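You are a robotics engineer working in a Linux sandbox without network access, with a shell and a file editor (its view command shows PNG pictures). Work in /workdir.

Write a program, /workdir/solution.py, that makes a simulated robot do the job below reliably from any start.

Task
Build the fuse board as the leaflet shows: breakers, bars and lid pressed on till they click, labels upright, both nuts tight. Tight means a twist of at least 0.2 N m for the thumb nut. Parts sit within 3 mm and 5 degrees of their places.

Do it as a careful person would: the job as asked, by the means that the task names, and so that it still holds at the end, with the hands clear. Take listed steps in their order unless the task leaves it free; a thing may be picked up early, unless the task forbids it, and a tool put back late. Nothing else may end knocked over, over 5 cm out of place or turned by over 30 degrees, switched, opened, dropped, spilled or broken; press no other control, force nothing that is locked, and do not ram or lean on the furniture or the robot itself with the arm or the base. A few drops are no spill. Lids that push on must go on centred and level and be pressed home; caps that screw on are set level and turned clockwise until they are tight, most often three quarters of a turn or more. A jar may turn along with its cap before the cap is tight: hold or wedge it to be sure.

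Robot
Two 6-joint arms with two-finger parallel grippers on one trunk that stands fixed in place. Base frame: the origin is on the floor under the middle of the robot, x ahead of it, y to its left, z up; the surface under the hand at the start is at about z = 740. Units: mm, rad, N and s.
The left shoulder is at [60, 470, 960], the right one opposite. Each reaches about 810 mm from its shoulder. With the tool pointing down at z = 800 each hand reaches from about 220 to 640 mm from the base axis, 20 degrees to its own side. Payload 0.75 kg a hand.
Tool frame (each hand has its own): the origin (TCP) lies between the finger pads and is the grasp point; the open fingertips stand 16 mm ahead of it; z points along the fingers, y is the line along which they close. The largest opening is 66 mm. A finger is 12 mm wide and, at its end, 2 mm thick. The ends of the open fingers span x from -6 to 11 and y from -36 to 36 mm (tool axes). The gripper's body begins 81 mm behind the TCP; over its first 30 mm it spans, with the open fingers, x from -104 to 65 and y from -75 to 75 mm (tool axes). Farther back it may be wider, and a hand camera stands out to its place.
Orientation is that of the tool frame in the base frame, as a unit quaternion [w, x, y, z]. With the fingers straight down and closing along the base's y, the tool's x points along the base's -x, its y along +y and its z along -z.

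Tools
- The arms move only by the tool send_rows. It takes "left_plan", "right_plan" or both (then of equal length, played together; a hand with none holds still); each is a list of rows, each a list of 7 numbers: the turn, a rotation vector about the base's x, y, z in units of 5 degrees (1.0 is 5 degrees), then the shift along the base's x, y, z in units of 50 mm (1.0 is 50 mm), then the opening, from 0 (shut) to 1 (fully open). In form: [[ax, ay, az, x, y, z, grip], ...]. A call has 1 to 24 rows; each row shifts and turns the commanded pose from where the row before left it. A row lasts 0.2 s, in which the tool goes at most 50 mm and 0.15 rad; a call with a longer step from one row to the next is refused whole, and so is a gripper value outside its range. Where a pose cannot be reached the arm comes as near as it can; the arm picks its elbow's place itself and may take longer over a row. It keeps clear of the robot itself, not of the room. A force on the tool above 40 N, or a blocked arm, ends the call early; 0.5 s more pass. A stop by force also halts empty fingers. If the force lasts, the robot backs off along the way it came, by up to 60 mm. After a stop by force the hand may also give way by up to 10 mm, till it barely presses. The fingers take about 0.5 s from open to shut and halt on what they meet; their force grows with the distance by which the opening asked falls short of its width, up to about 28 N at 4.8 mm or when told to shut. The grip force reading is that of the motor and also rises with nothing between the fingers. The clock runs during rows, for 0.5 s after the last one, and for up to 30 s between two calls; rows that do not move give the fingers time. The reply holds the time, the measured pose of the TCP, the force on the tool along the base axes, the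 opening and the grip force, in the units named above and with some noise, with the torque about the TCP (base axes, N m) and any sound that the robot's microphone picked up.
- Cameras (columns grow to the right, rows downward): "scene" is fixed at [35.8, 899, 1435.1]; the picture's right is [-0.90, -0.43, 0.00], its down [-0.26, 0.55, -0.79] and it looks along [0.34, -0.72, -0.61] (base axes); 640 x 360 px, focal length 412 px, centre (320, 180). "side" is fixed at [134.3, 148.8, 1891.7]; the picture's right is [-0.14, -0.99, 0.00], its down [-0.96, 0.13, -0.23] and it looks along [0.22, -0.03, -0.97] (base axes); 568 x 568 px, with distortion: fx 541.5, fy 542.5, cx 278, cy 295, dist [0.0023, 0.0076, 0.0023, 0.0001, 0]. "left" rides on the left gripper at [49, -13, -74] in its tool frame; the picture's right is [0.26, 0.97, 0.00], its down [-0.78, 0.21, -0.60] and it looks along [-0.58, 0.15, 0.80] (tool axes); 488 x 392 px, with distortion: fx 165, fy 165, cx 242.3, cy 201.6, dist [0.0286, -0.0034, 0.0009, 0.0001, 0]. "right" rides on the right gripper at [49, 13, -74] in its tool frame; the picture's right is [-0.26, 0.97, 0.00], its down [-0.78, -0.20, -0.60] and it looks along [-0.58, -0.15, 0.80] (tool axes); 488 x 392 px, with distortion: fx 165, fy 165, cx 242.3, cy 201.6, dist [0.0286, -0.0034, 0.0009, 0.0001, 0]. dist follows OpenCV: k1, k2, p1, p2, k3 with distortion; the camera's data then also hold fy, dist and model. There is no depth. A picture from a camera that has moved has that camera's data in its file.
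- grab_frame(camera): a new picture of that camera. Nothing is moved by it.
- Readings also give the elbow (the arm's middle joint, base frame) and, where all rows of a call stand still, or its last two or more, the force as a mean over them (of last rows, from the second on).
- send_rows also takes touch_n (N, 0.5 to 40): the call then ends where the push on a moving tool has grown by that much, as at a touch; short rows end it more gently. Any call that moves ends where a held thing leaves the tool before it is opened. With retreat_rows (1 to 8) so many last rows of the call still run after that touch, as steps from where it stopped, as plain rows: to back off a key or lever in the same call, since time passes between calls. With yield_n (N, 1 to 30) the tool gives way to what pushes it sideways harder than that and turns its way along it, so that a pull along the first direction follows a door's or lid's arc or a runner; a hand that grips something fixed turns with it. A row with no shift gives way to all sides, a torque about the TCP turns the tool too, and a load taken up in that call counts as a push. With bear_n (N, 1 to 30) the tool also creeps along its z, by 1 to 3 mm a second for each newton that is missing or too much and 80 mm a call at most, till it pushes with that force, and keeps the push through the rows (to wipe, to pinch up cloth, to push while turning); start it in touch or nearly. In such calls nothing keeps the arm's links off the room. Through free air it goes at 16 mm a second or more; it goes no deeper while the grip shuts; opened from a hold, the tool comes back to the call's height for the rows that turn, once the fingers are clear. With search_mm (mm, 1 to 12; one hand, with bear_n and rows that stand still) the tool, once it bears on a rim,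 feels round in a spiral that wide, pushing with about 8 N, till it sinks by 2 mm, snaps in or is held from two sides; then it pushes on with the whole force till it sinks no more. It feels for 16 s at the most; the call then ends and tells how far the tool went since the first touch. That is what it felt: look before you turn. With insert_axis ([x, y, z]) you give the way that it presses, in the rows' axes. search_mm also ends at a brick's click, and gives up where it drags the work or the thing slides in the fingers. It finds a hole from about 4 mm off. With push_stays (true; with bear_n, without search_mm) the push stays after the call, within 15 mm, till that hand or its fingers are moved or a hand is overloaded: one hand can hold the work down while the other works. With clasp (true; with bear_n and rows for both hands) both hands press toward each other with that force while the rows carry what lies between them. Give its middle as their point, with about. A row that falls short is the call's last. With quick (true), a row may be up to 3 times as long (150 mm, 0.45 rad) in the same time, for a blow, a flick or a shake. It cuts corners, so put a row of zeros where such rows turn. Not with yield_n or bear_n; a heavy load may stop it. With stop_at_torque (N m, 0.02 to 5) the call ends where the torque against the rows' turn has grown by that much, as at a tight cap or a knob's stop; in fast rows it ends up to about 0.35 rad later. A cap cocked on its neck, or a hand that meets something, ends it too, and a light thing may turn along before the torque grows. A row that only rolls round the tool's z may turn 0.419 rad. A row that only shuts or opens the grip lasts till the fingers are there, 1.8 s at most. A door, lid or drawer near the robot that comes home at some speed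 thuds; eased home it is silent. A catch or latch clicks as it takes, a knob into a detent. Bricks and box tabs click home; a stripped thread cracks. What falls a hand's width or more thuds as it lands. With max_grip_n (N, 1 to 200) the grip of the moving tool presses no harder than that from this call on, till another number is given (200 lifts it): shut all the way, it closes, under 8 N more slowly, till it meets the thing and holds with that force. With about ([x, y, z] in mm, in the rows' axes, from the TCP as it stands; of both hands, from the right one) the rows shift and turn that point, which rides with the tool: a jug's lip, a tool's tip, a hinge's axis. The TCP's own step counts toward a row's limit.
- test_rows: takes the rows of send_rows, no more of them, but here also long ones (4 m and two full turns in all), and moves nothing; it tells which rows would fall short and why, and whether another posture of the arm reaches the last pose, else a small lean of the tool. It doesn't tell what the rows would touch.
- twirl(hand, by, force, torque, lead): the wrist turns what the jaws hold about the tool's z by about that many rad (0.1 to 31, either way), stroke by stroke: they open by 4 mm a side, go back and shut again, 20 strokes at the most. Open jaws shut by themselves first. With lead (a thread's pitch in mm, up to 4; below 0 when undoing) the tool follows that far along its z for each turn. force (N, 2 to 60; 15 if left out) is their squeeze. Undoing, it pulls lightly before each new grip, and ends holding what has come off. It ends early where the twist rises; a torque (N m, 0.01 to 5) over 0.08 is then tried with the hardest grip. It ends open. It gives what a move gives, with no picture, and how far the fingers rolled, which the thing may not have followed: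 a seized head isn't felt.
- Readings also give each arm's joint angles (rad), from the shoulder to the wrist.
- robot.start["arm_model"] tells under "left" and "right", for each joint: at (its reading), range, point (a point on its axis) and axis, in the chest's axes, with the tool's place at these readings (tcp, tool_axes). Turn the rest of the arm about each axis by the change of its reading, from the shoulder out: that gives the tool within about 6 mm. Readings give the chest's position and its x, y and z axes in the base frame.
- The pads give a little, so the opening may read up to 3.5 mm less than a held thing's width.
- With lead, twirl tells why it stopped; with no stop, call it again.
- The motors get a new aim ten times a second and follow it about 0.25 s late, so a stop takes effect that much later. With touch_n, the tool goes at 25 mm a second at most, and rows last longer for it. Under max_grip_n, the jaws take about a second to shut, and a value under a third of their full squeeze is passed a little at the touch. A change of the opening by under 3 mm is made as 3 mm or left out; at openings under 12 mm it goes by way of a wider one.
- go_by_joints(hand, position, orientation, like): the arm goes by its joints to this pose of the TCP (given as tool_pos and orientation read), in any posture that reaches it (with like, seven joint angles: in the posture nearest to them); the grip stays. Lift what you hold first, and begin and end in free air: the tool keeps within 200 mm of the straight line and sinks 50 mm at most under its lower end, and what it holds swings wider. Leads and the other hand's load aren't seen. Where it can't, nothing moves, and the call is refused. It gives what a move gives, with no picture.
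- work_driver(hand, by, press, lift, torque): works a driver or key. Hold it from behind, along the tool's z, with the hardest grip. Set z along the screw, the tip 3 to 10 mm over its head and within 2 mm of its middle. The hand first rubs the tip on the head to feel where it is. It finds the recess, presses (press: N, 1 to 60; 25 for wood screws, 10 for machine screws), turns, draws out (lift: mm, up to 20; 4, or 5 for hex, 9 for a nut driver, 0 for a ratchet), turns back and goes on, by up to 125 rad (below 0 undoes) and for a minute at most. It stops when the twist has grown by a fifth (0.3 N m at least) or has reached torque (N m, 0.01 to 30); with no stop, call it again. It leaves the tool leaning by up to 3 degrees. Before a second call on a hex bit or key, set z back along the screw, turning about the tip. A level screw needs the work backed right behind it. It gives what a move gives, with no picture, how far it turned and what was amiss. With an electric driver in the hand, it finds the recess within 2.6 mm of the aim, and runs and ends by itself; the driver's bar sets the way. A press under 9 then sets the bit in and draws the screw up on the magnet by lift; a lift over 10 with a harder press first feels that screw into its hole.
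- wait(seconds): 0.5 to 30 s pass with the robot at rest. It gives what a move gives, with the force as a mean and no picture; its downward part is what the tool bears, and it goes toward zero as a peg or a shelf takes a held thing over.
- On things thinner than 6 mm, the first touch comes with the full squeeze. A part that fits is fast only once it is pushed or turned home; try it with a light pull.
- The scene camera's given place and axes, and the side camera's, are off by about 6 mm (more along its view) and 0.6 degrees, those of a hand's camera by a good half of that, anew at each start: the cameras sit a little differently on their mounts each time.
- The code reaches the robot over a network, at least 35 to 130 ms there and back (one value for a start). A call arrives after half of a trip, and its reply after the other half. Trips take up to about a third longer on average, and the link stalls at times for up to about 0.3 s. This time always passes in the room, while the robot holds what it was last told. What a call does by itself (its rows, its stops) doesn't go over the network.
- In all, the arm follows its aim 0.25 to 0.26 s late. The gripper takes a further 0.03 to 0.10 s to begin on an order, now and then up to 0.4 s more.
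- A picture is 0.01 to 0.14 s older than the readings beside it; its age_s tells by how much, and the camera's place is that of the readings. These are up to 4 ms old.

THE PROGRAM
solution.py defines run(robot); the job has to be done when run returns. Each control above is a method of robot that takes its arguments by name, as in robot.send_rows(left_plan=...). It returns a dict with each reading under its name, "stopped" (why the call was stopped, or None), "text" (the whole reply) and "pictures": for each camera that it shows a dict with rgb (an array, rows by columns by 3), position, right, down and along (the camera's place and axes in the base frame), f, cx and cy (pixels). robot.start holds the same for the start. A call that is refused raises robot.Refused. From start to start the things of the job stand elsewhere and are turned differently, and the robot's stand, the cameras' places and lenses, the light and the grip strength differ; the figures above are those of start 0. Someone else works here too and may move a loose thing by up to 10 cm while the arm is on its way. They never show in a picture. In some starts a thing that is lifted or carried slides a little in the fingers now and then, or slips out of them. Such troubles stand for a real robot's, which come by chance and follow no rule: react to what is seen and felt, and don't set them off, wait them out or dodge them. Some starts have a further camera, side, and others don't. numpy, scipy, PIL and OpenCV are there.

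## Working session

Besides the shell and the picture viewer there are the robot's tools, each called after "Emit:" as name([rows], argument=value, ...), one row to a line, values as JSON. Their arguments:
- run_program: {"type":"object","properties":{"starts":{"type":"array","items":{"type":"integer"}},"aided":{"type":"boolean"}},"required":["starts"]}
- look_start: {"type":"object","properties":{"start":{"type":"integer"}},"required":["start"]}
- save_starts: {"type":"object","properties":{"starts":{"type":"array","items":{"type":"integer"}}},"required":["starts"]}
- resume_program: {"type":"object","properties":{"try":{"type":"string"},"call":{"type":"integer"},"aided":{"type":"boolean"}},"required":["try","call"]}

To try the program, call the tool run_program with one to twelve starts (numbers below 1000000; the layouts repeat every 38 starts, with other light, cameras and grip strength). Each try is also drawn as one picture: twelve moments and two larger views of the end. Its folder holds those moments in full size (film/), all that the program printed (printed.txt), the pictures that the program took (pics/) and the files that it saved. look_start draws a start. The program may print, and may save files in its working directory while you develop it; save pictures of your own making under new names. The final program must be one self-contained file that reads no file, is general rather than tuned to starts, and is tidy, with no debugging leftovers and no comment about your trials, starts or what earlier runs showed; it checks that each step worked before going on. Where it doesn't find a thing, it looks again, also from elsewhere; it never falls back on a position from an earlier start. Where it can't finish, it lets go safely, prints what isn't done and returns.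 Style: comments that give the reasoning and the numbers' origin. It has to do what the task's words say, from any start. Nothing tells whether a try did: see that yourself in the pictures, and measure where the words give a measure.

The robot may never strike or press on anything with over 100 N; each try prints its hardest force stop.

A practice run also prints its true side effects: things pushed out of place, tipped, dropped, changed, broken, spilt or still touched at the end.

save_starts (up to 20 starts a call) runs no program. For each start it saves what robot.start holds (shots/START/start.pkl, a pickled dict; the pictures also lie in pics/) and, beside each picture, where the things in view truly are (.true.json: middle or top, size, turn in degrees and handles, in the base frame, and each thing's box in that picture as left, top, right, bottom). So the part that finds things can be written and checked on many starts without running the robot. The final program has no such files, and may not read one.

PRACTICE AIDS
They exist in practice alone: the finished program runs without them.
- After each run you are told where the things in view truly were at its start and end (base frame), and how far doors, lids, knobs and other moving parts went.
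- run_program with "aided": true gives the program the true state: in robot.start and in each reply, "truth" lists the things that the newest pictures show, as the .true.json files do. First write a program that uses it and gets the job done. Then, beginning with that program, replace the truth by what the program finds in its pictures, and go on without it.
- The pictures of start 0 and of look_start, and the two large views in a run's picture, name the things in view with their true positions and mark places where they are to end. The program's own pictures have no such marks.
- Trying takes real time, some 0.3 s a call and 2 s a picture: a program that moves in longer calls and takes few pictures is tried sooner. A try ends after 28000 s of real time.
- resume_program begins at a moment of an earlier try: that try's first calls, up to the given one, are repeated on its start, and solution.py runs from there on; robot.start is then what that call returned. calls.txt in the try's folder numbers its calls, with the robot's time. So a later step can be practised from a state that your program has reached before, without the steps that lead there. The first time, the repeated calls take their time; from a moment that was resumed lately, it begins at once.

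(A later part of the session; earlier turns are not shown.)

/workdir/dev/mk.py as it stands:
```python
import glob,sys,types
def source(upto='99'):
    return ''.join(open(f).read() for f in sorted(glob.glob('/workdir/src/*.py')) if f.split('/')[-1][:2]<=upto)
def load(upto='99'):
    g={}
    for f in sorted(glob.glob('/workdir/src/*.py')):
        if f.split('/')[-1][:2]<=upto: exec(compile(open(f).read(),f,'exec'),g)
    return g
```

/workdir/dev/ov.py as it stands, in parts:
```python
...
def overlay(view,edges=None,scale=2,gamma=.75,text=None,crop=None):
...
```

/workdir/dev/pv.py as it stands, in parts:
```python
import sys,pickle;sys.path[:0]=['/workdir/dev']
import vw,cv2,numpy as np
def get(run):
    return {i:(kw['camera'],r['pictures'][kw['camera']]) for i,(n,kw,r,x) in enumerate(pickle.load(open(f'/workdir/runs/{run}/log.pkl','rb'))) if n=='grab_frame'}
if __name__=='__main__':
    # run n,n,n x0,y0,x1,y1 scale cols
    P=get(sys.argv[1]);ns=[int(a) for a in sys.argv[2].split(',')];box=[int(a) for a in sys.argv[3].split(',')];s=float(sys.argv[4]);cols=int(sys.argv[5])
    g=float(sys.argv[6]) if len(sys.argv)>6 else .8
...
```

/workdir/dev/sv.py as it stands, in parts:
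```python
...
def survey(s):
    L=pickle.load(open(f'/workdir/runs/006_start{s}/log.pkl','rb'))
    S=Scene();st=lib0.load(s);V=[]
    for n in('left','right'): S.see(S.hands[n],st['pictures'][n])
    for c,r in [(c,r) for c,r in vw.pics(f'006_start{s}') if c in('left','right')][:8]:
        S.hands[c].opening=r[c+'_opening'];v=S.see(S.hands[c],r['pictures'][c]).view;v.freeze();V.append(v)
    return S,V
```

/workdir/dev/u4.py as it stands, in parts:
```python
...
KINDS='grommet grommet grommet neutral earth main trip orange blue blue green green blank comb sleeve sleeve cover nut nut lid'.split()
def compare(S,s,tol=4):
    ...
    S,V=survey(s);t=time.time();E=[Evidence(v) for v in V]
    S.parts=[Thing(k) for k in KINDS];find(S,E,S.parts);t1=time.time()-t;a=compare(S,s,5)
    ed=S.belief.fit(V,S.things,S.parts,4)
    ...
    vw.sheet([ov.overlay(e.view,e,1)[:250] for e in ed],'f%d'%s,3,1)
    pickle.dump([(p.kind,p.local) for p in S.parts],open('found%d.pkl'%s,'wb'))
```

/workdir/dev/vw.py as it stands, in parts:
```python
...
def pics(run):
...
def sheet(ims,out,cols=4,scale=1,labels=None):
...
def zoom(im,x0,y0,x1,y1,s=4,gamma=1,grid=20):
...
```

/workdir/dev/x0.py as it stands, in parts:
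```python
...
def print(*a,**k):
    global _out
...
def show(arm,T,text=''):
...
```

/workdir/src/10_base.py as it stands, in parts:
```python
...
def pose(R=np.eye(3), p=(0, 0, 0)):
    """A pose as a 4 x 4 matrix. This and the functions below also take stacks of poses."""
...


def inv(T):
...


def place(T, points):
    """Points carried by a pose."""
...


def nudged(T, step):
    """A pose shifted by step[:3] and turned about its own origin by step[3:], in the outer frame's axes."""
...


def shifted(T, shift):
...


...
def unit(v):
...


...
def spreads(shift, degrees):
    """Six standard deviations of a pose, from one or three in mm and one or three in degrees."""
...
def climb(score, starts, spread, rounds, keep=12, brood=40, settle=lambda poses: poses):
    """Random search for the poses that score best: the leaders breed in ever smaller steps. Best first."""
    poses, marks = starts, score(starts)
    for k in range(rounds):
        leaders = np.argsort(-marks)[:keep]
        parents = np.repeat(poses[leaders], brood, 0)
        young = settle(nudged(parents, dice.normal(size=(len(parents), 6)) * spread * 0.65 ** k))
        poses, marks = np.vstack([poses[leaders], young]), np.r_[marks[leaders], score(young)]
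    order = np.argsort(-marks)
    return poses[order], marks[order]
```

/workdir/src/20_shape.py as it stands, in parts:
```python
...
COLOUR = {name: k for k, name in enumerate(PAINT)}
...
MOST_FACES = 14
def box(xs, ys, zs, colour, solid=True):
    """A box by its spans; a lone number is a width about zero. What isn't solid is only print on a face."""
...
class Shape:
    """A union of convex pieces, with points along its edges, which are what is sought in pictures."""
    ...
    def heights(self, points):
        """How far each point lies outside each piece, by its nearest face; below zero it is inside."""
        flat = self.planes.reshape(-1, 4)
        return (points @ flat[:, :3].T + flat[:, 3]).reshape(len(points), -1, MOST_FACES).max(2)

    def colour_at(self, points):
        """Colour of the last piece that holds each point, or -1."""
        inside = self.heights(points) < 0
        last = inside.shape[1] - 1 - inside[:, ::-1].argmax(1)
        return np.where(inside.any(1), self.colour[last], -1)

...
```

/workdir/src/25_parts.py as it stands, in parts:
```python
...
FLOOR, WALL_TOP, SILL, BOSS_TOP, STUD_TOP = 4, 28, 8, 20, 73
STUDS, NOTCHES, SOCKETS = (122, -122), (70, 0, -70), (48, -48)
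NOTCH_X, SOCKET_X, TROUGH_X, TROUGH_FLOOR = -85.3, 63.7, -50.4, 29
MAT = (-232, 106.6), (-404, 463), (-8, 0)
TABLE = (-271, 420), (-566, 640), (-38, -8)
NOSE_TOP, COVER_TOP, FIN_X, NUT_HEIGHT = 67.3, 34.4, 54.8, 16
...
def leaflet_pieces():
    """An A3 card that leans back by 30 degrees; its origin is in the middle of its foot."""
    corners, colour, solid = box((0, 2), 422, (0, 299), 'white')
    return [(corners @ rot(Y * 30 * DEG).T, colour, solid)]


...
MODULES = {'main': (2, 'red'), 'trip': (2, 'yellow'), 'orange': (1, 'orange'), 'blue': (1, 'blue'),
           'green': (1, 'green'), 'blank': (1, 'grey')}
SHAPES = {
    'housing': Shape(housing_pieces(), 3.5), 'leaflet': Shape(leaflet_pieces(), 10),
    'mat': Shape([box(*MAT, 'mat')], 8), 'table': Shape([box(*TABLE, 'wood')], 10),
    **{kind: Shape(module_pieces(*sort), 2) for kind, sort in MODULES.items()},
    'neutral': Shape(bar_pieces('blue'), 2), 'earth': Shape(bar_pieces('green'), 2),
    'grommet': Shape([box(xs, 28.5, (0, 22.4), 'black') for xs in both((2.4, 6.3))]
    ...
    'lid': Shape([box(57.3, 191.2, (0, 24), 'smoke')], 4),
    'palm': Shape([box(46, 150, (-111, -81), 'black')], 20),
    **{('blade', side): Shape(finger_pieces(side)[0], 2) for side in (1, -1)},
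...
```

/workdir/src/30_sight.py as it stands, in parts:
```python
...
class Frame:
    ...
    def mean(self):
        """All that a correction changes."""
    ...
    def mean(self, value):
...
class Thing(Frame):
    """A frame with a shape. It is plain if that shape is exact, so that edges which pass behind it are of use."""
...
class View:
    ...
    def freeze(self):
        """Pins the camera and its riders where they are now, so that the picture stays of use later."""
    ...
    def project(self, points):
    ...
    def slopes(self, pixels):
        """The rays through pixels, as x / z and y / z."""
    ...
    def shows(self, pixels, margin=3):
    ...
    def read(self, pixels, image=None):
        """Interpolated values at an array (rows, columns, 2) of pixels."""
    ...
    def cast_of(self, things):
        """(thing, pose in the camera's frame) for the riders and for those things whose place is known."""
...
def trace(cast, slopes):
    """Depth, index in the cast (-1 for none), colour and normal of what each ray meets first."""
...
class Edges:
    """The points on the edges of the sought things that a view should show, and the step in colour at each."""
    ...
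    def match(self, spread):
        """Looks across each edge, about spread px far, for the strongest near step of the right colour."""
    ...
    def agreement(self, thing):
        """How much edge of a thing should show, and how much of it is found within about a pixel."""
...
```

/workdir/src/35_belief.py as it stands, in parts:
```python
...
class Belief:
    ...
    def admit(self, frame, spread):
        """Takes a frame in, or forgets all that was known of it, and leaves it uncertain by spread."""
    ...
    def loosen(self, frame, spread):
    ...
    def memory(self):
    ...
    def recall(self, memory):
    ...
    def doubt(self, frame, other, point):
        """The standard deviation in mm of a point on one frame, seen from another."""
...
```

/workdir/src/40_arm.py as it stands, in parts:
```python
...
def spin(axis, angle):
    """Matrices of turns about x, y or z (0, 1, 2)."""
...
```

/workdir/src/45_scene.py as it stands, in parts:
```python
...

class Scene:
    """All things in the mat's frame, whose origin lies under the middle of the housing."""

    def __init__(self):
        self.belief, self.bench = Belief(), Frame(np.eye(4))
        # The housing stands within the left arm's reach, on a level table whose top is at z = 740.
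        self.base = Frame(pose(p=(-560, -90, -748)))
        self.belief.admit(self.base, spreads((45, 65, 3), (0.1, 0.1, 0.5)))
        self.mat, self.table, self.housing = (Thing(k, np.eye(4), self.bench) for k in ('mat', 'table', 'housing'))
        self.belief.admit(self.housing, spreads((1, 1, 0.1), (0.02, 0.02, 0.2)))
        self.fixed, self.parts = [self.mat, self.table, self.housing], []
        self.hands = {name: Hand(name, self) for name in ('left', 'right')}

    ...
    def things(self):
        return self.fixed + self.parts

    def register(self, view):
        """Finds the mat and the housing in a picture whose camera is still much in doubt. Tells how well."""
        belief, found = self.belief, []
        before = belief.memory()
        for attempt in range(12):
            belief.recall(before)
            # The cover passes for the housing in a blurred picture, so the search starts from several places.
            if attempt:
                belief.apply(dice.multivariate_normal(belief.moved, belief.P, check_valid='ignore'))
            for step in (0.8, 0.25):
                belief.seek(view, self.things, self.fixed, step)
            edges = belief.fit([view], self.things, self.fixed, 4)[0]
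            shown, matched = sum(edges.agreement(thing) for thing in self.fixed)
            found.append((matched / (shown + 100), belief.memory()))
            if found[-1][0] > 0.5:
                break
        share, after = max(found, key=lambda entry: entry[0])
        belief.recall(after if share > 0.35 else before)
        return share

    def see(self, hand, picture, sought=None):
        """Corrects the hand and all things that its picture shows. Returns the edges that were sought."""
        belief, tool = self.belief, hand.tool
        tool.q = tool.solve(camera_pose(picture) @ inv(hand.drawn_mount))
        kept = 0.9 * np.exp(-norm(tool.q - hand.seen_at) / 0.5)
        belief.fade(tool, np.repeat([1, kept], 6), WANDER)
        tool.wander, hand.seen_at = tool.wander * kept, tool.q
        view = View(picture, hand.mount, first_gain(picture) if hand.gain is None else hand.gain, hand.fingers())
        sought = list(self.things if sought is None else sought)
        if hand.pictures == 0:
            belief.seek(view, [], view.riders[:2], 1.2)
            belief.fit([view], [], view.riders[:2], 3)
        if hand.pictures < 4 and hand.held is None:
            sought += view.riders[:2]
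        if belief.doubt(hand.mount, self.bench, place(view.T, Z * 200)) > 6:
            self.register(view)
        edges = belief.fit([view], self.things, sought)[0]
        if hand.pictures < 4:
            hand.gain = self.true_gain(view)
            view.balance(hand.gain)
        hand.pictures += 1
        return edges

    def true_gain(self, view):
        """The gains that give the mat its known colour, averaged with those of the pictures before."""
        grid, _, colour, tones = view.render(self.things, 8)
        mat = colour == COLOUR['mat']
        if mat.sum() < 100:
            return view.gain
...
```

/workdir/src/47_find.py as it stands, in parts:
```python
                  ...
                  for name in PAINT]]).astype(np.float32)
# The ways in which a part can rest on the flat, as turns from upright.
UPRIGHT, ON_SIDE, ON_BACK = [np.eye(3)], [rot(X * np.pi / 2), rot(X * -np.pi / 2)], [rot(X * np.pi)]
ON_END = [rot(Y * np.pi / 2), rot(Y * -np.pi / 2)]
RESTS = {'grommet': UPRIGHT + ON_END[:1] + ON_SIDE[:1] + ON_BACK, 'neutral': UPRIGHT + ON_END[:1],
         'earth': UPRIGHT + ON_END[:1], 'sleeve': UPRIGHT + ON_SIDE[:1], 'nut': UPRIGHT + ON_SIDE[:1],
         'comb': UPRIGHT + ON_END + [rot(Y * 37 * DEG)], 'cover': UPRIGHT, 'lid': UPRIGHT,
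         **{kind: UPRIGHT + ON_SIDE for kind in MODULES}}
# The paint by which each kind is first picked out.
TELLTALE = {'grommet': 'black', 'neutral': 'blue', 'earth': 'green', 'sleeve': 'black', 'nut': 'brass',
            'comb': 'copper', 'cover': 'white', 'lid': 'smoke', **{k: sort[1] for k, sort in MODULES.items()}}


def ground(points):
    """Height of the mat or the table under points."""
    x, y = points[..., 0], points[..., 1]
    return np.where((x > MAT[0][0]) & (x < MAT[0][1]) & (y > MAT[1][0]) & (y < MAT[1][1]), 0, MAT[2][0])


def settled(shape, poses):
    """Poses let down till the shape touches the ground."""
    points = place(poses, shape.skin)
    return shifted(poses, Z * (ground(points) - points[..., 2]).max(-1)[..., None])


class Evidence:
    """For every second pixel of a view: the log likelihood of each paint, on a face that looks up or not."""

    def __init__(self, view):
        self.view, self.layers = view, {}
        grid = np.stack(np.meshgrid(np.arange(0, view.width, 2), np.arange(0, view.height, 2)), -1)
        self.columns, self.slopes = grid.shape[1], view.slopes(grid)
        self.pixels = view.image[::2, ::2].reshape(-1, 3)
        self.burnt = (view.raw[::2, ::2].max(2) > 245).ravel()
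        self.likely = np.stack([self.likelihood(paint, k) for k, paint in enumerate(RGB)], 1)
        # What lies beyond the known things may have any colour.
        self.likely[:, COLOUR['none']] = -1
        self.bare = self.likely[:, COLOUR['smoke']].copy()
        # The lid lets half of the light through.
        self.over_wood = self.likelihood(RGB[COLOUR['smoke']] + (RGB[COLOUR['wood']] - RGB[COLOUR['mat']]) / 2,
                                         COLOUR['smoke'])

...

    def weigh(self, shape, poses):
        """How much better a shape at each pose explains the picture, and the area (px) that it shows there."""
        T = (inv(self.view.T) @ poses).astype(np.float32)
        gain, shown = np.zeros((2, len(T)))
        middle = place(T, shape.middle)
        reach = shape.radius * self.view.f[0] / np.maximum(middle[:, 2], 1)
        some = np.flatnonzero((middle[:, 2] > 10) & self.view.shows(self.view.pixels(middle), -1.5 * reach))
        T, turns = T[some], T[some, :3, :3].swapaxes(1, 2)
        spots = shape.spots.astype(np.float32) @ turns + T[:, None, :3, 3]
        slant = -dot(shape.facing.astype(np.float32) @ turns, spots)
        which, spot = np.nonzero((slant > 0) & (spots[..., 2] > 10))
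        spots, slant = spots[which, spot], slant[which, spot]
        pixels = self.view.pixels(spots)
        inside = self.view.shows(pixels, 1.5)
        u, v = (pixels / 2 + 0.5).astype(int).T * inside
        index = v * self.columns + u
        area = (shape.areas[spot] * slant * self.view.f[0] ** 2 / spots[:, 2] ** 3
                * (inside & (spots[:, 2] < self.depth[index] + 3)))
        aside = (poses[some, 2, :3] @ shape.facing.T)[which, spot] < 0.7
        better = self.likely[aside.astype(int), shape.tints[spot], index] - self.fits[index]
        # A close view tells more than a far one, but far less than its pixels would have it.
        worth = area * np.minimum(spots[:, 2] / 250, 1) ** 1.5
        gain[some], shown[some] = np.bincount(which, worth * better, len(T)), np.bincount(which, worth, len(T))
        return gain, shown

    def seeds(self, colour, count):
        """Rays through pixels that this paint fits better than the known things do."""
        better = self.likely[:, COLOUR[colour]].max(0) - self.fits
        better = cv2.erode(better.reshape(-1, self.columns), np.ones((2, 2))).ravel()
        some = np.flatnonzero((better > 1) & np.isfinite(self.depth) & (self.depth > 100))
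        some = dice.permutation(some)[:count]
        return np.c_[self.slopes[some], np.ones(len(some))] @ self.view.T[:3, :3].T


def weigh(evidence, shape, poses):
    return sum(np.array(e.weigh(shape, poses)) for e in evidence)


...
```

View /workdir/v/a.png

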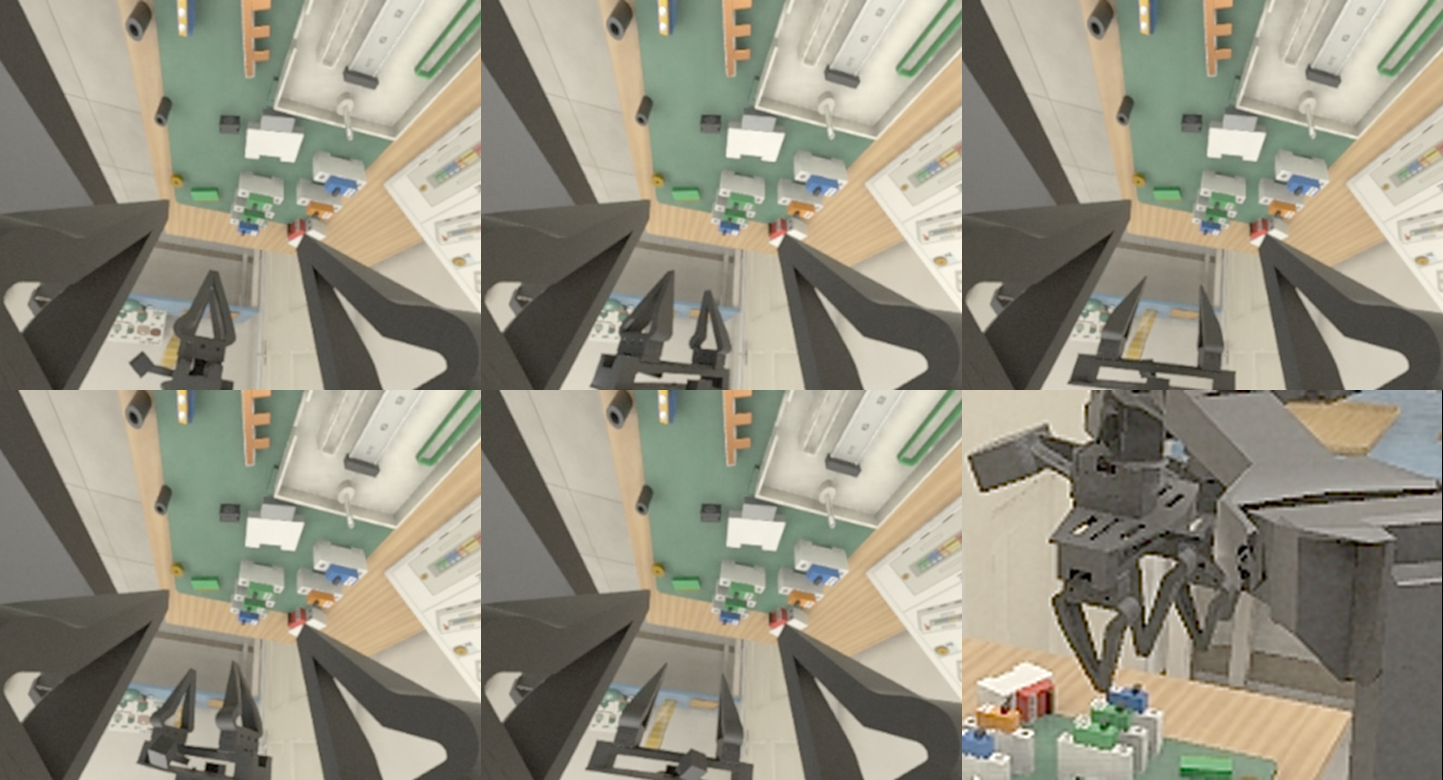

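```bash
cd /workdir; python - <<'E'
def sub(f,a,b):
    s=open(f).read();assert a in s,(f,a);open(f,'w').write(s.replace(a,b))
f='src/45_scene.py'
s=open(f).read()
a=s.index("        if belief.doubt(hand.mount");b=s.index("        if hand.pictures < 4:\n            hand.gain")
s=s[:a]+'''        if belief.doubt(hand.mount, self.bench, place(view.T, Z * 200)) > 6:
            self.register(view)
        before = belief.memory()
        edges = belief.fit([view], self.things, sought)[0]
        if self.share(edges) < 0.3:
            # The mat and the housing aren't where they should be: what is known of this arm may be wrong.
            after, share = belief.memory(), self.share(edges)
            belief.recall(before)
            self.distrust(hand)
            if self.register(view) > share + 0.15:
                edges = belief.fit([view], self.things, sought)[0]
            else:
                belief.recall(after)
'''+s[b:]
s=s.replace('''    def register(self, view):''','''    def share(self, edges):
        """How much of the fixed things' edges was found; where little of them shows, it counts as a half."""
        shown, matched = sum(edges.agreement(thing) for thing in self.fixed)
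        return (matched + 40) / (shown + 80)

    def distrust(self, hand):
        self.belief.loosen(hand.tool, np.repeat([0.7 * DEG, 0], 6))
        self.belief.loosen(hand.mount, spreads(0.5, 0.1))
        self.belief.loosen(self.base, spreads((4, 4, 1), (0.03, 0.03, 0.2)))

    def register(self, view):''')
s=s.replace('''            edges = belief.fit([view], self.things, self.fixed, 4)[0]
            shown, matched = sum(edges.agreement(thing) for thing in self.fixed)
            found.append((matched / (shown + 100), belief.memory()))
            if found[-1][0] > 0.5:
                break
        share, after = max(found, key=lambda entry: entry[0])
        belief.recall(after if share > 0.35 else before)''','''            found.append((self.share(belief.fit([view], self.things, self.fixed, 4)[0]), belief.memory()))
            if found[-1][0] > 0.56:
                break
        share, after = max(found, key=lambda entry: entry[0])
        belief.recall(after if share > 0.42 else before)''')
s=s.replace('''        hand.pictures += 1
''','''        if hand.pictures < 2:
            # The first pictures are taken from afar, where a wrong edge is easily matched.
            self.distrust(hand)
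        hand.pictures += 1
''')
s=s.replace('''        self.fixed, self.parts = [self.mat, self.table, self.housing], []
''','''        self.fixed, self.parts = [self.mat, self.table, self.housing], [Part(kind) for kind, _ in SEATS]
        # The leaflet stands behind the housing. It is only kept clear of, as is the robot's own trunk.
        self.hazards = [Thing('leaflet', pose(p=(165, -25, 0)), self.bench), Thing('trunk', np.eye(4), self.base)]
''')
s=s.replace('''class Scene:
''','''class Part(Thing):
    """A part of the board. Its pose is None while it isn't found."""

    def __init__(self, kind):
        super().__init__(kind)
        self.seat, self.last, self.way_round = None, None, 0.0

    def lose(self):
        self.last, self.local, self.way_round = self.last if self.local is None else self.middle, None, 0.0


class Scene:
''')
s=s.replace('''        return self.fixed + self.parts
''','''        return self.fixed + [part for part in self.parts if part.local is not None]

    @property
    def loose(self):
        return [part for part in self.parts if part.local is not None and part.parent is self.bench]

    @property
    def built(self):
        return self.fixed + [part for part in self.parts if part.seat is not None]
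''')
open(f,'w').write(s)
f='src/25_parts.py'
sub(f,"box((0, 2), 422, (0, 299), 'white')","box((0, 30), 480, (0, 310), 'white')")
sub(f,'"""An A3 card that leans back by 30 degrees; its origin is in the middle of its foot."""','"""Room for an A3 card that leans back by 30 degrees; the origin is in the middle of its foot."""')
sub(f,"""    'palm': Shape(""","""    'trunk': Shape([box((-300, 204), 1240, (0, 833), 'black')], 200),
    'palm': Shape(""")
sub(f,"Shape(leaflet_pieces(), 10)","Shape(leaflet_pieces(), 100)")
s=open(f).read().rstrip()+'''


def slot(first, slots=1):
    """The seat of a module on the rail, whose slots are counted from the left."""
    return pose(p=(0, 81 - 18 * (first - 1) - 9 * (slots - 1), FLOOR))


# The leaflet's steps in their order: each part with its seat.
SEATS = [*[('grommet', pose(p=(NOTCH_X, y, SILL - 3))) for y in NOTCHES],
         *[(kind, pose(p=(SOCKET_X, y, FLOOR))) for kind, y in zip(('neutral', 'earth'), SOCKETS)],
         ('main', slot(1, 2)), ('trip', slot(3, 2)), ('orange', slot(5)), ('blue', slot(6)), ('blue', slot(7)),
         ('green', slot(8)), ('green', slot(9)), ('blank', slot(10)), ('comb', pose(p=(TROUGH_X, 0, TROUGH_FLOOR))),
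         *[('sleeve', pose(p=(0, y, BOSS_TOP))) for y in STUDS], ('cover', pose(p=(0, 0, WALL_TOP))),
         *[('nut', pose(p=(0, y, WALL_TOP + COVER_TOP))) for y in STUDS], ('lid', pose(p=(0, 0, WALL_TOP + COVER_TOP)))]
'''
open(f,'w').write(s)

f='src/47_find.py'
s=open(f).read()
a=s.index("# The ways in which");b=s.index("class Evidence")
s=s[:a]+'''# The ways in which a part can rest on the flat, as turns from upright.
UPRIGHT, ON_SIDE, ON_BACK = [np.eye(3)], [rot(X * np.pi / 2), rot(X * -np.pi / 2)], [rot(X * np.pi)]
ON_END = [rot(Y * np.pi / 2), rot(Y * -np.pi / 2)]
RESTS = {'grommet': UPRIGHT + ON_END[:1], 'neutral': UPRIGHT + ON_END[:1], 'earth': UPRIGHT + ON_END[:1],
         'sleeve': UPRIGHT + ON_SIDE[:1], 'nut': UPRIGHT + ON_SIDE[:1], 'cover': UPRIGHT, 'lid': UPRIGHT,
         'comb': UPRIGHT + ON_END[1:] + [rot(Y * 54 * DEG)], **{kind: UPRIGHT + ON_SIDE for kind in MODULES}}
# And those that a part only comes to by a fall.
MISHAPS = {'grommet': ON_SIDE[:1], 'neutral': ON_SIDE[:1] + ON_BACK, 'earth': ON_SIDE[:1] + ON_BACK, 'sleeve': [],
           'nut': [], 'cover': [], 'lid': ON_END[:1], 'comb': ON_BACK, **{kind: ON_END for kind in MODULES}}
# The paint by which each kind is first picked out.
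TELLTALE = {'grommet': 'black', 'neutral': 'blue', 'earth': 'green', 'sleeve': 'black', 'nut': 'brass',
            'comb': 'copper', 'cover': 'white', 'lid': 'smoke', **{k: sort[1] for k, sort in MODULES.items()}}


class Relief:
    """The height of the table and of what is fixed on it, on a grid of 2 mm."""

    def __init__(self, things):
        self.corner = np.array([TABLE[0][0], TABLE[1][0]]) - 40
        self.map = np.full((320, 650), MAT[2][0], np.float32)
        pieces = [place(thing.T, corners) for thing in things
                  for corners, solid in zip(thing.shape.corners, thing.shape.solid) if solid]
        for corners in sorted(pieces, key=lambda corners: corners[:, 2].max()):
            outline = cv2.convexHull(((corners[:, :2] - self.corner)[:, ::-1] * 8).astype(np.int32))
            cv2.fillConvexPoly(self.map, outline, corners[:, 2].max(), cv2.LINE_4, 4)

    def under(self, points):
        cells = np.clip((points[..., :2] - self.corner) / 2 + 0.5, 0, np.array(self.map.shape) - 1).astype(int)
        return self.map[cells[..., 0], cells[..., 1]]

    def level(self, shape, poses):
        return np.ptp(self.under(place(poses, shape.skin)), axis=-1) < 1

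    def settle(self, shape, rests, poses):
        """Poses let down till the shape touches. On level ground it also falls into the nearest way of resting."""
        ups = np.array(rests)[:, 2]
        up = np.einsum('kij,kj->ki', poses[:, :3, :3], ups[(poses[:, 2, :3] @ ups.T).argmax(1)])
        turn = unit(np.cross(up, Z)) * (np.arccos(np.clip(up[:, 2], -1, 1)) * self.level(shape, poses))[:, None]
        poses = nudged(poses @ pose(p=shape.middle), np.c_[0 * turn, turn]) @ pose(p=-shape.middle)
        points = place(poses, shape.skin)
        return shifted(poses, Z * (self.under(points) - points[..., 2]).max(-1)[:, None])


'''+s[b:s.index("def weigh(evidence")]+'''class Search:
    """Seeks parts in some views by their paint, among the things that are known."""

    def __init__(self, scene, evidence, fallen=False):
        self.scene, self.evidence, self.relief = scene, evidence, Relief(scene.built)
        self.rests = {kind: RESTS[kind] + MISHAPS[kind] * fallen for kind in RESTS}

    def explain(self, things):
        for e in self.evidence:
            e.explain(things)

    def weigh(self, kind, poses):
        return sum(np.array(e.weigh(SHAPES[kind], poses)) for e in self.evidence)

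    def trials(self, kind, count):
        """Resting poses that put a spot of the kind's telltale paint on a pixel of that paint."""
        shape, poses = SHAPES[kind], [np.zeros((0, 4, 4))]
        marks = shape.spots[shape.tints == COLOUR[TELLTALE[kind]]]
        for e in self.evidence:
            rays, grounds = e.seeds(TELLTALE[kind], count)
            if not len(rays):
                continue
            rays, grounds = (np.repeat(a, min(count // len(a), 30), 0) for a in (rays, grounds))
            R = spin(2, dice.uniform(0, 7, len(rays))) @ dice.choice(self.rests[kind], len(rays))
            T = pose(R, Z * (np.clip(grounds, -8, 80) - (R @ shape.hull.T)[:, 2].min(1))[:, None])
            mark, eye = place(T, dice.choice(marks, len(rays))[:, None])[:, 0], e.view.T[:3, 3]
            poses.append(shifted(T, eye + rays * ((mark[:, 2] - eye[2]) / rays[:, 2])[:, None] - mark))
        poses = np.vstack(poses)
        x, y, _ = place(poses, shape.middle).T
        return poses[(x > TABLE[0][0] - 10) & (x < 170) & (y > TABLE[1][0]) & (y < TABLE[1][1])]

    def polish(self, kind, poses):
        """The best resting pose near the given ones, and how much better it explains the pictures."""
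        shape, rests = SHAPES[kind], self.rests[kind]
        centre, back = pose(p=shape.middle), pose(p=-shape.middle)

        def settle(middles):
            return self.relief.settle(shape, rests, middles @ back) @ centre

        def score(middles):
            # Of two poses that fit alike, the one that tips less is the likelier.
            gain, shown = self.weigh(kind, middles @ back)
            return gain - 0.15 * shown * np.arccos(np.clip(middles[:, 2, :3] @ np.array(rests)[:, 2].T, -1, 1)).min(1)

        tip, step = min(10, 300 / shape.radius), 3 + shape.radius / 15
        middles, marks = climb(score, settle(poses @ centre), spreads((step, step, 0), (tip, tip, 14)), 3, 10, 14, settle)
        middles, marks = climb(score, middles[:30], spreads((2.5, 2.5, 0), (tip, tip, 5)), 4, 5, 20, settle)
        return marks[0], middles[0] @ back

    def best(self, kind, places):
        """The best pose for a part of this kind out of so many likely places, after its mark; or None."""
        shape, offers = SHAPES[kind], [(0, None)]
        poses = self.trials(kind, 1500 // (len(self.evidence) + 1) + 300)
        if len(poses):
            poses = poses[np.argsort(-self.weigh(kind, poses)[0])]
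        for _ in range(places):
            if not len(poses):
                break
            near = norm(place(poses - poses[0], shape.middle), axis=1) < max(0.7 * shape.radius, 24)
            # Each way of resting is tried by itself, or the first to fit well would crowd out a better one.
            rest = (poses[:, 2, :3] @ np.array(self.rests[kind])[:, 2].T).argmax(1)
            for k in np.unique(rest[near]):
                mark, T = self.polish(kind, poses[near & (rest == k)][:40])
                if mark > max(0.6 * self.weigh(kind, T[None])[1, 0], 100) and not self.overlaps(shape, T):
                    offers.append((mark, T))
            poses = poses[~near]
        return max(offers, key=lambda offer: offer[0])

    def overlaps(self, shape, T):
        """Whether a shape at T would reach deep into another thing."""
        core = place(T, shape.middle + 0.6 * (shape.spots - shape.middle))
        return any((thing.shape.outside(place(inv(thing.T), core)) < 0).mean() > 0.15 for thing in self.scene.things)

    def take(self, part, T):
        """Puts a part at a pose found by its paint, and makes that exact by its edges."""
        belief, level = self.scene.belief, self.relief.level(part.shape, T)
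        part.local, part.parent = T, self.scene.bench
        belief.admit(part, spreads((3, 3, 0.3), (0.5, 0.5, 5)) if level else spreads(3, 8))
        belief.fit([e.view for e in self.evidence], self.scene.things, [part], 8, 4)
        belief.loosen(part, spreads((1, 1, 0.4), (1, 1, 2)) * (1 if level else 2))

    def find(self, parts):
        """Places those of the lost parts that the pictures show. The one that explains the most is always taken
        first, so that a small part isn't seen in a piece of a large one."""
        waiting, offers, fresh = list(parts), {part.kind: (np.inf, None) for part in parts}, set()
        for _ in range(20 * len(parts)):
            part = max(waiting, key=lambda part: offers[part.kind][0], default=None)
            if part is None or offers[part.kind][0] <= 0:
                break
            if part.kind in fresh:
                self.take(part, offers[part.kind][1])
                waiting.remove(part)
                fresh.clear()
                continue
            if not fresh:
                self.explain(self.scene.things)
            alike = sum(TELLTALE[other.kind] == TELLTALE[part.kind] for other in waiting)
            offers[part.kind] = self.best(part.kind, alike + 1)
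            fresh.add(part.kind)
'''
s=s.replace('''        """Rays through pixels that this paint fits better than the known things do."""''','''        """Rays through pixels that this paint fits better than the known things do, and where they meet those."""''')
s=s.replace('''        return np.c_[self.slopes[some], np.ones(len(some))] @ self.view.T[:3, :3].T
''','''        rays = np.c_[self.slopes[some], np.ones(len(some))] @ self.view.T[:3, :3].T
        return rays, self.view.T[2, 3] + rays[:, 2] * self.depth[some]
''')
s=s.replace("& (self.depth > 100))","& (self.depth > 95))")
open(f,'w').write(s)
sub('src/20_shape.py','''    def colour_at(''','''    def outside(self, points):
        """How far each point is from the shape, at least."""
        return self.heights(points)[:, self.solid].min(1)

    def colour_at(''')
sub('src/20_shape.py',".reshape(len(points), -1, MOST_FACES).max(2)",".reshape(-1, *self.planes.shape[:2]).max(2)")
s=open('dev/sv.py').read()
s=s[:s.index("    for c,r in [(c,r)")]+'''    P=[(c,r) for c,r in vw.pics(f'006_start{s}') if c in('left','right')][:8]
    for k in range(2):
        V=[]
        for c,r in P:
            S.hands[c].opening=r[c+'_opening'];v=S.see(S.hands[c],r['pictures'][c]).view;v.freeze();V.append(v)
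    return S,V
'''
open('dev/sv.py','w').write(s)
sub('dev/u4.py',"S.parts=[Thing(k) for k in KINDS];find(S,E,S.parts);t1=time.time()-t;a=compare(S,s,5)","Search(S,E).find(S.parts);t1=time.time()-t;a=''")
sub('dev/u4.py',"pickle.dump([(p.kind,p.local) for p in S.parts]","pickle.dump([(p.kind,p.local) for p in S.parts]+[('base',S.base.local)]")
E
cd dev; export OMP_NUM_THREADS=1 OPENBLAS_NUM_THREADS=1; (timeout 500 python u4.py 8 0 1 2 3 5 > /tmp/a.txt 2>&1 & timeout 500 python u4.py 7 9 14 15 16 37 > /tmp/b.txt 2>&1; wait); cat /tmp/a.txt /tmp/b.txt
```

```text
8 23s 24s  
   -> ['grommet@[-221, 326, 12] e2 t77/0'] [('comb', [-134, 86, 13], 0), ('nut', [-174, -330, 9], 0), ('nut', [-214, -70, 13], 89), ('lid', [-166, 322, 12], 1)]
0 22s 23s  
   -> ['grommet@[-244, 89, 9] e4 t95/22', 'sleeve@[-245, -104, 13] e8 t68/0'] [('comb', [-140, -38, 12], 0), ('nut', [-221, -317, 11], 94), ('nut', [-20, -412, 4], 50), ('lid', [-177, 352, 11], 0)]
1 26s 27s  
   -> ['grommet@[-226, 200, 11] e3 t110/0', 'grommet@[-162, -62, 11] e6 t89/0', 'sleeve@[120, -300, 12] e341 t0/0'] [('comb', [-218, 57, 11], 0), ('nut', [-128, -129, 12], 90), ('nut', [-82, -232, 8], 0), ('lid', [-186, 333, 11], 0)]
2 25s 26s  
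   -> ['grommet@[-185, 169, 12] e5 t89/0', 'grommet@[-247, 127, 8] e3 t69/18', 'grommet@[-239, 8, 11] e2 t97/35', 'sleeve@[116, -416, 13] e267 t0/0'] [('comb', [-138, 10, 13], 0), ('nut', [-222, -403, 8], 1), ('nut', [-169, -418, 0], 0), ('lid', [-194, 354, 9], 1)]
3 25s 26s  
   -> ['grommet@[-163, 123, 12] e228 t0/0', 'sleeve@[-136, -430, 1] e129 t0/90'] [('comb', [-139, 10, 13], 0), ('nut', [-160, -249, 13], 89), ('nut', [-240, -44, 3], 10), ('lid', [-191, 295, 13], 2)]
5 21s 22s  
   -> ['grommet@[-213, 139, 11] e2 t109/0'] [('comb', [-139, 10, 12], 0), ('nut', [-145, -344, 13], 90), ('nut', [-244, -59, 2], 9), ('lid', [-162, 320, 12], 0)]
7 25s 25s  
   -> ['grommet@[-169, 162, 12] e5 t89/0', 'grommet@[-245, 114, 4] e2 t88/0', 'sleeve@[9, -416, 13] e12 t52/0', 'earth@[-245, -180, 3] e2 t93/113'] [('comb', [-139, 10, 12], 0), ('nut', [-219, -401, 10], 4), ('nut', [14, -365, 13], 90), ('lid', [-189, 387, 12], 0)]
9 25s 25s  
   -> ['grommet@[-197, 11, 11] e83 t0/0', 'sleeve@[-264, -298, 0] e248 t0/90'] [('comb', [-139, 10, 12], 0), ('nut', [-242, -168, 3], 22), ('nut', [-182, -210, 13], 90), ('lid', [-167, 321, 11], 0)]
14 23s 24s  
   -> ['grommet@[-248, 104, 7] e5 t101/17', 'sleeve@[12, -307, 20] e61 t90/0', 'orange MISSING', 'green MISSING', 'green MISSING', 'lost orange', 'lost green', 'lost green'] [('comb', [-188, 146, 11], 0), ('nut', [-154, -123, 9], 0), ('nut', [13, -416, 0], 0), ('lid', [-14, -275, 12], 1)]
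15 26s 27s  
   -> ['grommet@[-175, -63, 11] e5 t89/0'] [('comb', [-260, -21, -4], 54), ('nut', [-189, -12, 8], 0), ('nut', [-67, -418, 0], 0), ('lid', [-167, 320, 12], 0)]
16 27s 27s  
   -> ['grommet@[-226, 303, 11] e2 t70/0', 'grommet@[-62, 215, 11] e5 t90/0', 'sleeve@[105, -388, 20] e4 t47/0'] [('comb', [-139, 11, 13], 0), ('nut', [-200, -234, 12], 90), ('nut', [-63, -414, 1], 10), ('lid', [-167, 320, 12], 0)]
37 25s 26s  
   -> ['grommet@[-192, 224, 12] e5 t89/0', 'grommet@[-227, 300, 12] e2 t92/0'] [('comb', [-138, 10, 12], 0), ('nut', [-26, -417, 0], 0), ('nut', [-199, -99, 13], 89), ('lid', [-143, 388, 11], 0)]
```

```bash
cd /workdir; python - <<'E'
def sub(f,a,b):
    s=open(f).read();assert a in s,(f,a);open(f,'w').write(s.replace(a,b))
f='src/47_find.py'
s=open(f).read()
a=s.index("    def explain(self, things):\n        \"\"\"Notes");b=s.index("    def weigh(self, shape")
s=s[:a]+'''    def layer(self, thing, T):
        """The pixels that a thing covers at a pose in the camera's frame, with its depth and paint at each."""
        depth, who, colour, normal = trace([(thing, T)], self.slopes)
        hit = np.flatnonzero(who == 0)
        return hit, depth[hit], colour[hit] + len(RGB) * (normal[hit] @ self.view.T[2, :3] < 0.7)

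    def explain(self, things):
        """Notes the depth of the known things and how well their paints fit, pixel by pixel."""
        count = len(self.slopes)
        self.depth, paint = np.full(count, np.inf, np.float32), np.zeros(count, int)
        for thing, T in self.view.cast_of(things):
            if thing not in self.layers or np.abs(self.layers[thing][0] - T).max() > 0.002:
                self.layers[thing] = T, *self.layer(thing, T)
            _, hit, depth, paints = self.layers[thing]
            nearer = depth < self.depth[hit]
            self.depth[hit[nearer]], paint[hit[nearer]] = depth[nearer], paints[nearer]
            if thing.kind == 'table':
                self.likely[:, COLOUR['smoke']] = np.where(paint == COLOUR['wood'], self.over_wood, self.bare)
        self.fits = self.likely.reshape(-1, count)[paint, np.arange(count)]

    def judge(self, thing):
        """How much better the picture is explained with a thing than without, and the area that it shows."""
        hit, depth, paints = self.layer(thing, inv(self.view.T) @ thing.T)
        worth = 4 * pixel_worth(depth) * (depth < self.depth[hit] + 1)
        return worth @ (self.likely.reshape(-1, len(self.fits))[paints, hit] - self.fits[hit]), worth.sum()

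'''+s[b:]
s=s.replace('''        """How much better a shape at each pose explains the picture, and the area (px) that it shows there."""''','''        """The same for a shape at many poses, roughly: from the spots on its faces."""''')
s=s.replace('''        # A close view tells more than a far one, but far less than its pixels would have it.
        worth = area * np.minimum(spots[:, 2] / 250, 1) ** 1.5
''','''        worth = area * pixel_worth(spots[:, 2])
''')
s=s.replace('''class Evidence:''','''def pixel_worth(depth):
    """A close view tells more than a far one, but far less than its many pixels would have it."""
    return np.minimum(depth / 250, 1) ** 1.5


class Evidence:''')
s=s.replace('''    def trials(self''','''    def judge(self, thing):
        return sum(np.array(e.judge(thing)) for e in self.evidence)

    def trials(self''')
s=s.replace('''"""The best resting pose near the given ones, and how much better it explains the pictures."""''','''"""The resting pose near the given ones that explains the pictures best."""''')
s=s.replace('''        middles, marks = climb(score, settle(poses @ centre), spreads((step, step, 0), (tip, tip, 14)), 3, 10, 14, settle)
        middles, marks = climb(score, middles[:30], spreads((2.5, 2.5, 0), (tip, tip, 5)), 4, 5, 20, settle)
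        return marks[0], middles[0] @ back
''','''        middles = climb(score, settle(poses @ centre), spreads((step, step, 0), (tip, tip, 14)), 3, 10, 14, settle)
        return climb(score, middles[:30], spreads((2.5, 2.5, 0), (tip, tip, 5)), 4, 5, 20, settle)[0] @ back
''')
s=s.replace('''                mark, T = self.polish(kind, poses[near & (rest == k)][:40])
                if mark > max(0.6 * self.weigh(kind, T[None])[1, 0], 100) and not self.overlaps(shape, T):
                    offers.append((mark, T))
''','''                T = self.polish(kind, poses[near & (rest == k)][:40])
                gain, shown = self.judge(Thing(kind, T))
                # A clean fit counts for more than a wide one. The lid's paint is much like a shadow's.
                if gain > max(0.6 * shown, 100) and not self.overlaps(shape, T):
                    offers.append((gain * np.sqrt(gain / shown) * (0.02 if kind == 'lid' else 1), T))
''')
open(f,'w').write(s)
sub('src/10_base.py',"""    order = np.argsort(-marks)
    return poses[order], marks[order]
""","""    return poses[np.argsort(-marks)]
""")
E
cd dev; export OMP_NUM_THREADS=1 OPENBLAS_NUM_THREADS=1; (timeout 500 python u4.py 8 0 1 2 3 5 > /tmp/a.txt 2>&1 & timeout 500 python u4.py 7 9 14 15 16 37 > /tmp/b.txt 2>&1; wait); cat /tmp/a.txt /tmp/b.txt
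```

```text
8 28s 28s  
   -> [] [('comb', [-134, 86, 13], 0), ('nut', [-174, -330, 13], 90), ('nut', [-214, -70, 13], 89), ('lid', [-166, 322, 12], 1)]
0 30s 31s  
   -> [] [('comb', [-140, -38, 12], 0), ('nut', [-20, -414, 1], 117), ('nut', [-221, -317, 11], 1), ('lid', [-177, 352, 11], 0)]
1 30s 31s  
   -> ['sleeve@[120, -300, 13] e341 t0/0'] [('comb', [-218, 56, 13], 0), ('nut', [-127, -129, 12], 91), ('nut', [-81, -233, 8], 0), ('lid', [-186, 333, 11], 0)]
2 31s 31s  
   -> ['sleeve@[116, -416, 13] e197 t90/0', 'green@[-62, -320, 39] e45 t0/0', 'blank@[7, -423, 6] e410 t64/79'] [('comb', [-138, 10, 13], 0), ('nut', [-222, -402, 9], 2), ('nut', [-170, -418, 0], 0), ('lid', [-193, 356, 11], 5)]
3 32s 33s  
   -> [] [('comb', [-139, 10, 13], 0), ('nut', [-159, -248, 13], 89), ('nut', [-241, -44, 3], 10), ('lid', [-191, 295, 13], 0)]
5 30s 31s  
   -> [] [('comb', [-139, 10, 12], 0), ('nut', [-145, -345, 9], 0), ('nut', [-243, -59, 2], 8), ('lid', [-160, 321, 12], 0)]
7 31s 32s  
   -> ['grommet@[-245, 115, 4] e90 t0/0', 'sleeve@[9, -415, 13] e183 t1/0', 'blank@[-64, -416, 8] e685 t0/101'] [('comb', [-139, 10, 12], 0), ('nut', [-216, -400, 14], 54), ('nut', [14, -365, 13], 90), ('lid', [-189, 387, 12], 0)]
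9 30s 31s  
   -> [] [('comb', [-139, 10, 12], 0), ('nut', [-242, -168, 1], 114), ('nut', [-182, -209, 13], 90), ('lid', [-167, 320, 12], 0)]
14 29s 29s  
   -> ['grommet@[-248, 104, 7] e4 t1/17', 'sleeve@[12, -307, 20] e78 t90/0', 'green@[-62, -320, 38] e45 t0/0'] [('comb', [-188, 147, 11], 0), ('nut', [-154, -123, 12], 90), ('nut', [12, -415, 2], 11), ('lid', [-211, 394, 10], 3)]
15 32s 32s  
   -> [] [('comb', [-257, -2, 5], 90), ('nut', [-189, -12, 8], 0), ('nut', [-67, -417, 0], 4), ('lid', [-167, 320, 12], 0)]
16 31s 32s  
   -> ['sleeve@[105, -388, 20] e99 t0/0'] [('comb', [-139, 10, 13], 0), ('nut', [-200, -235, 12], 90), ('nut', [-63, -414, 0], 8), ('lid', [-167, 320, 12], 0)]
37 31s 32s  
   -> ['grommet@[-227, 300, 12] e3 t94/0'] [('comb', [-138, 10, 12], 0), ('nut', [-26, -417, 1], 2), ('nut', [-199, -100, 13], 89), ('lid', [-143, 388, 11], 0)]
```

```bash
cd /workdir/dev; cat > u6.py <<'E'
from sv import *
def crops(s,pt,r=40,n=3):
    S,V=survey(s);F=pickle.load(open('found%d.pkl'%s,'rb'))
    for p,(k,T) in zip(S.parts,F): p.local=T;p.parent=S.bench
    out=[]
    vs=[v for v in V if v.shows(v.project(np.array(pt,float)),10) and trace(v.cast_of([]),v.slopes(v.project(np.array(pt,float))))[1][0]<0]
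    for v in sorted(vs,key=lambda v:norm(v.T[:3,3]-pt))[:n]:
        u=v.project(np.array(pt,float));e=Edges(v,S.things,S.parts);e.match(2);c=(u[0]-r,u[1]-r,u[0]+r,u[1]+r)
        out+=[ov.overlay(v,None,120/r,crop=c,text=str(s)),ov.overlay(v,e,120/r,crop=c)]
    return out+[out[0]*0]*(2*n-len(out))
if __name__=='__main__':
    ims=[]
    for a in sys.argv[1:]:
        a=eval(a);ims+=crops(a[0],a[1:4],*a[4:])
    vw.sheet(ims,'a',6,1)
E
python u6.py 3,-160,-249,8,24 2,-62,-320,40,60 2,7,-423,6,50 7,-64,-416,8,50 14,-30,-310,40,70 16,105,-388,20,40
```

```text
(no output)
```

View /workdir/v/a.png

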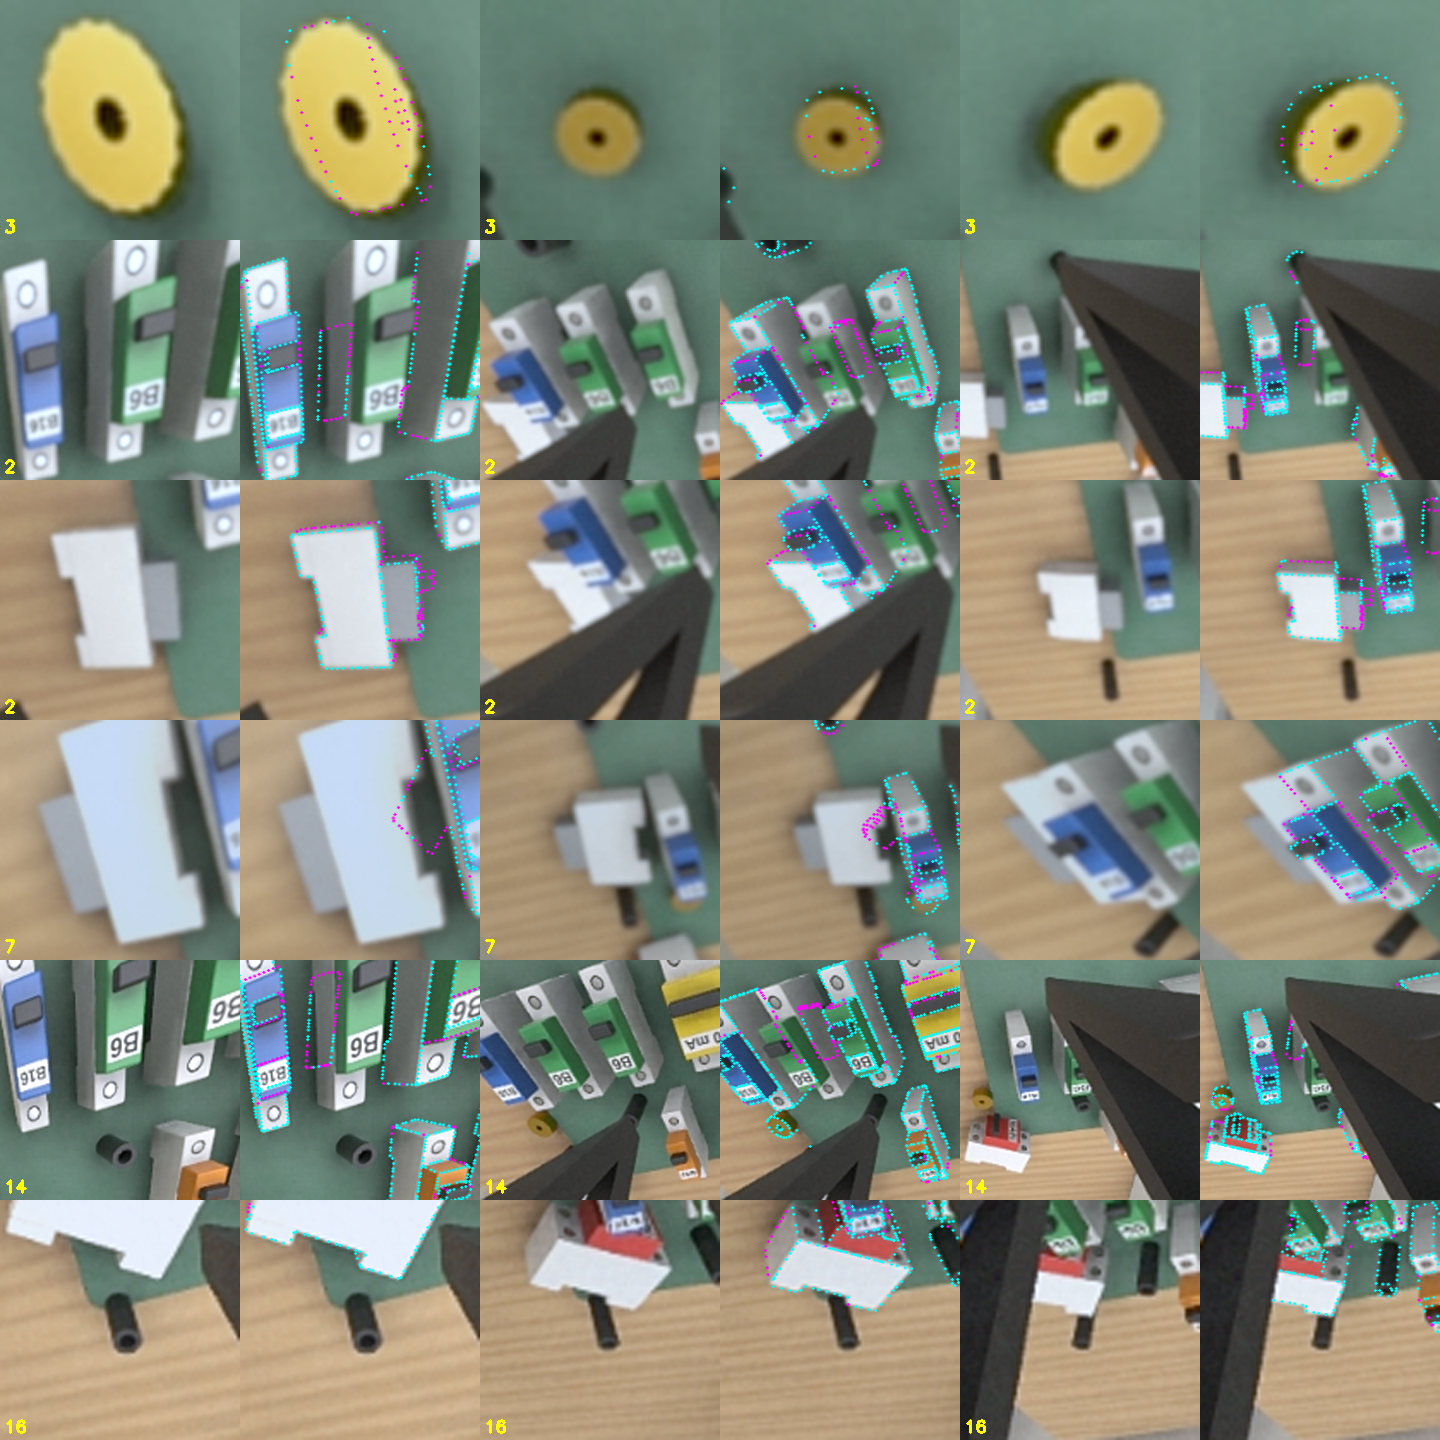

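```bash
cd /workdir/dev; python - <<'E'
import pv,vw
P=pv.get('010_start114');print(list(P))
ns=list(P)
ims=[vw.zoom(P[n][1]['rgb'],170,70,320,220,s=2,gamma=.7,grid=0) for n in [ns[i] for i in(0,1,2,3,5,6,21,22,23,24,25,26,28,-2,-1)]]
vw.sheet(ims,'a',5,1)
E
```

```text
[5, 7, 11, 13, 15, 18, 20, 23, 26, 28, 32, 34, 36, 39, 41, 44, 46, 48, 52, 54, 56, 59, 61, 63, 66, 69, 71, 75, 77, 79, 82, 84, 89, 111, 133, 155, 177, 184]
```

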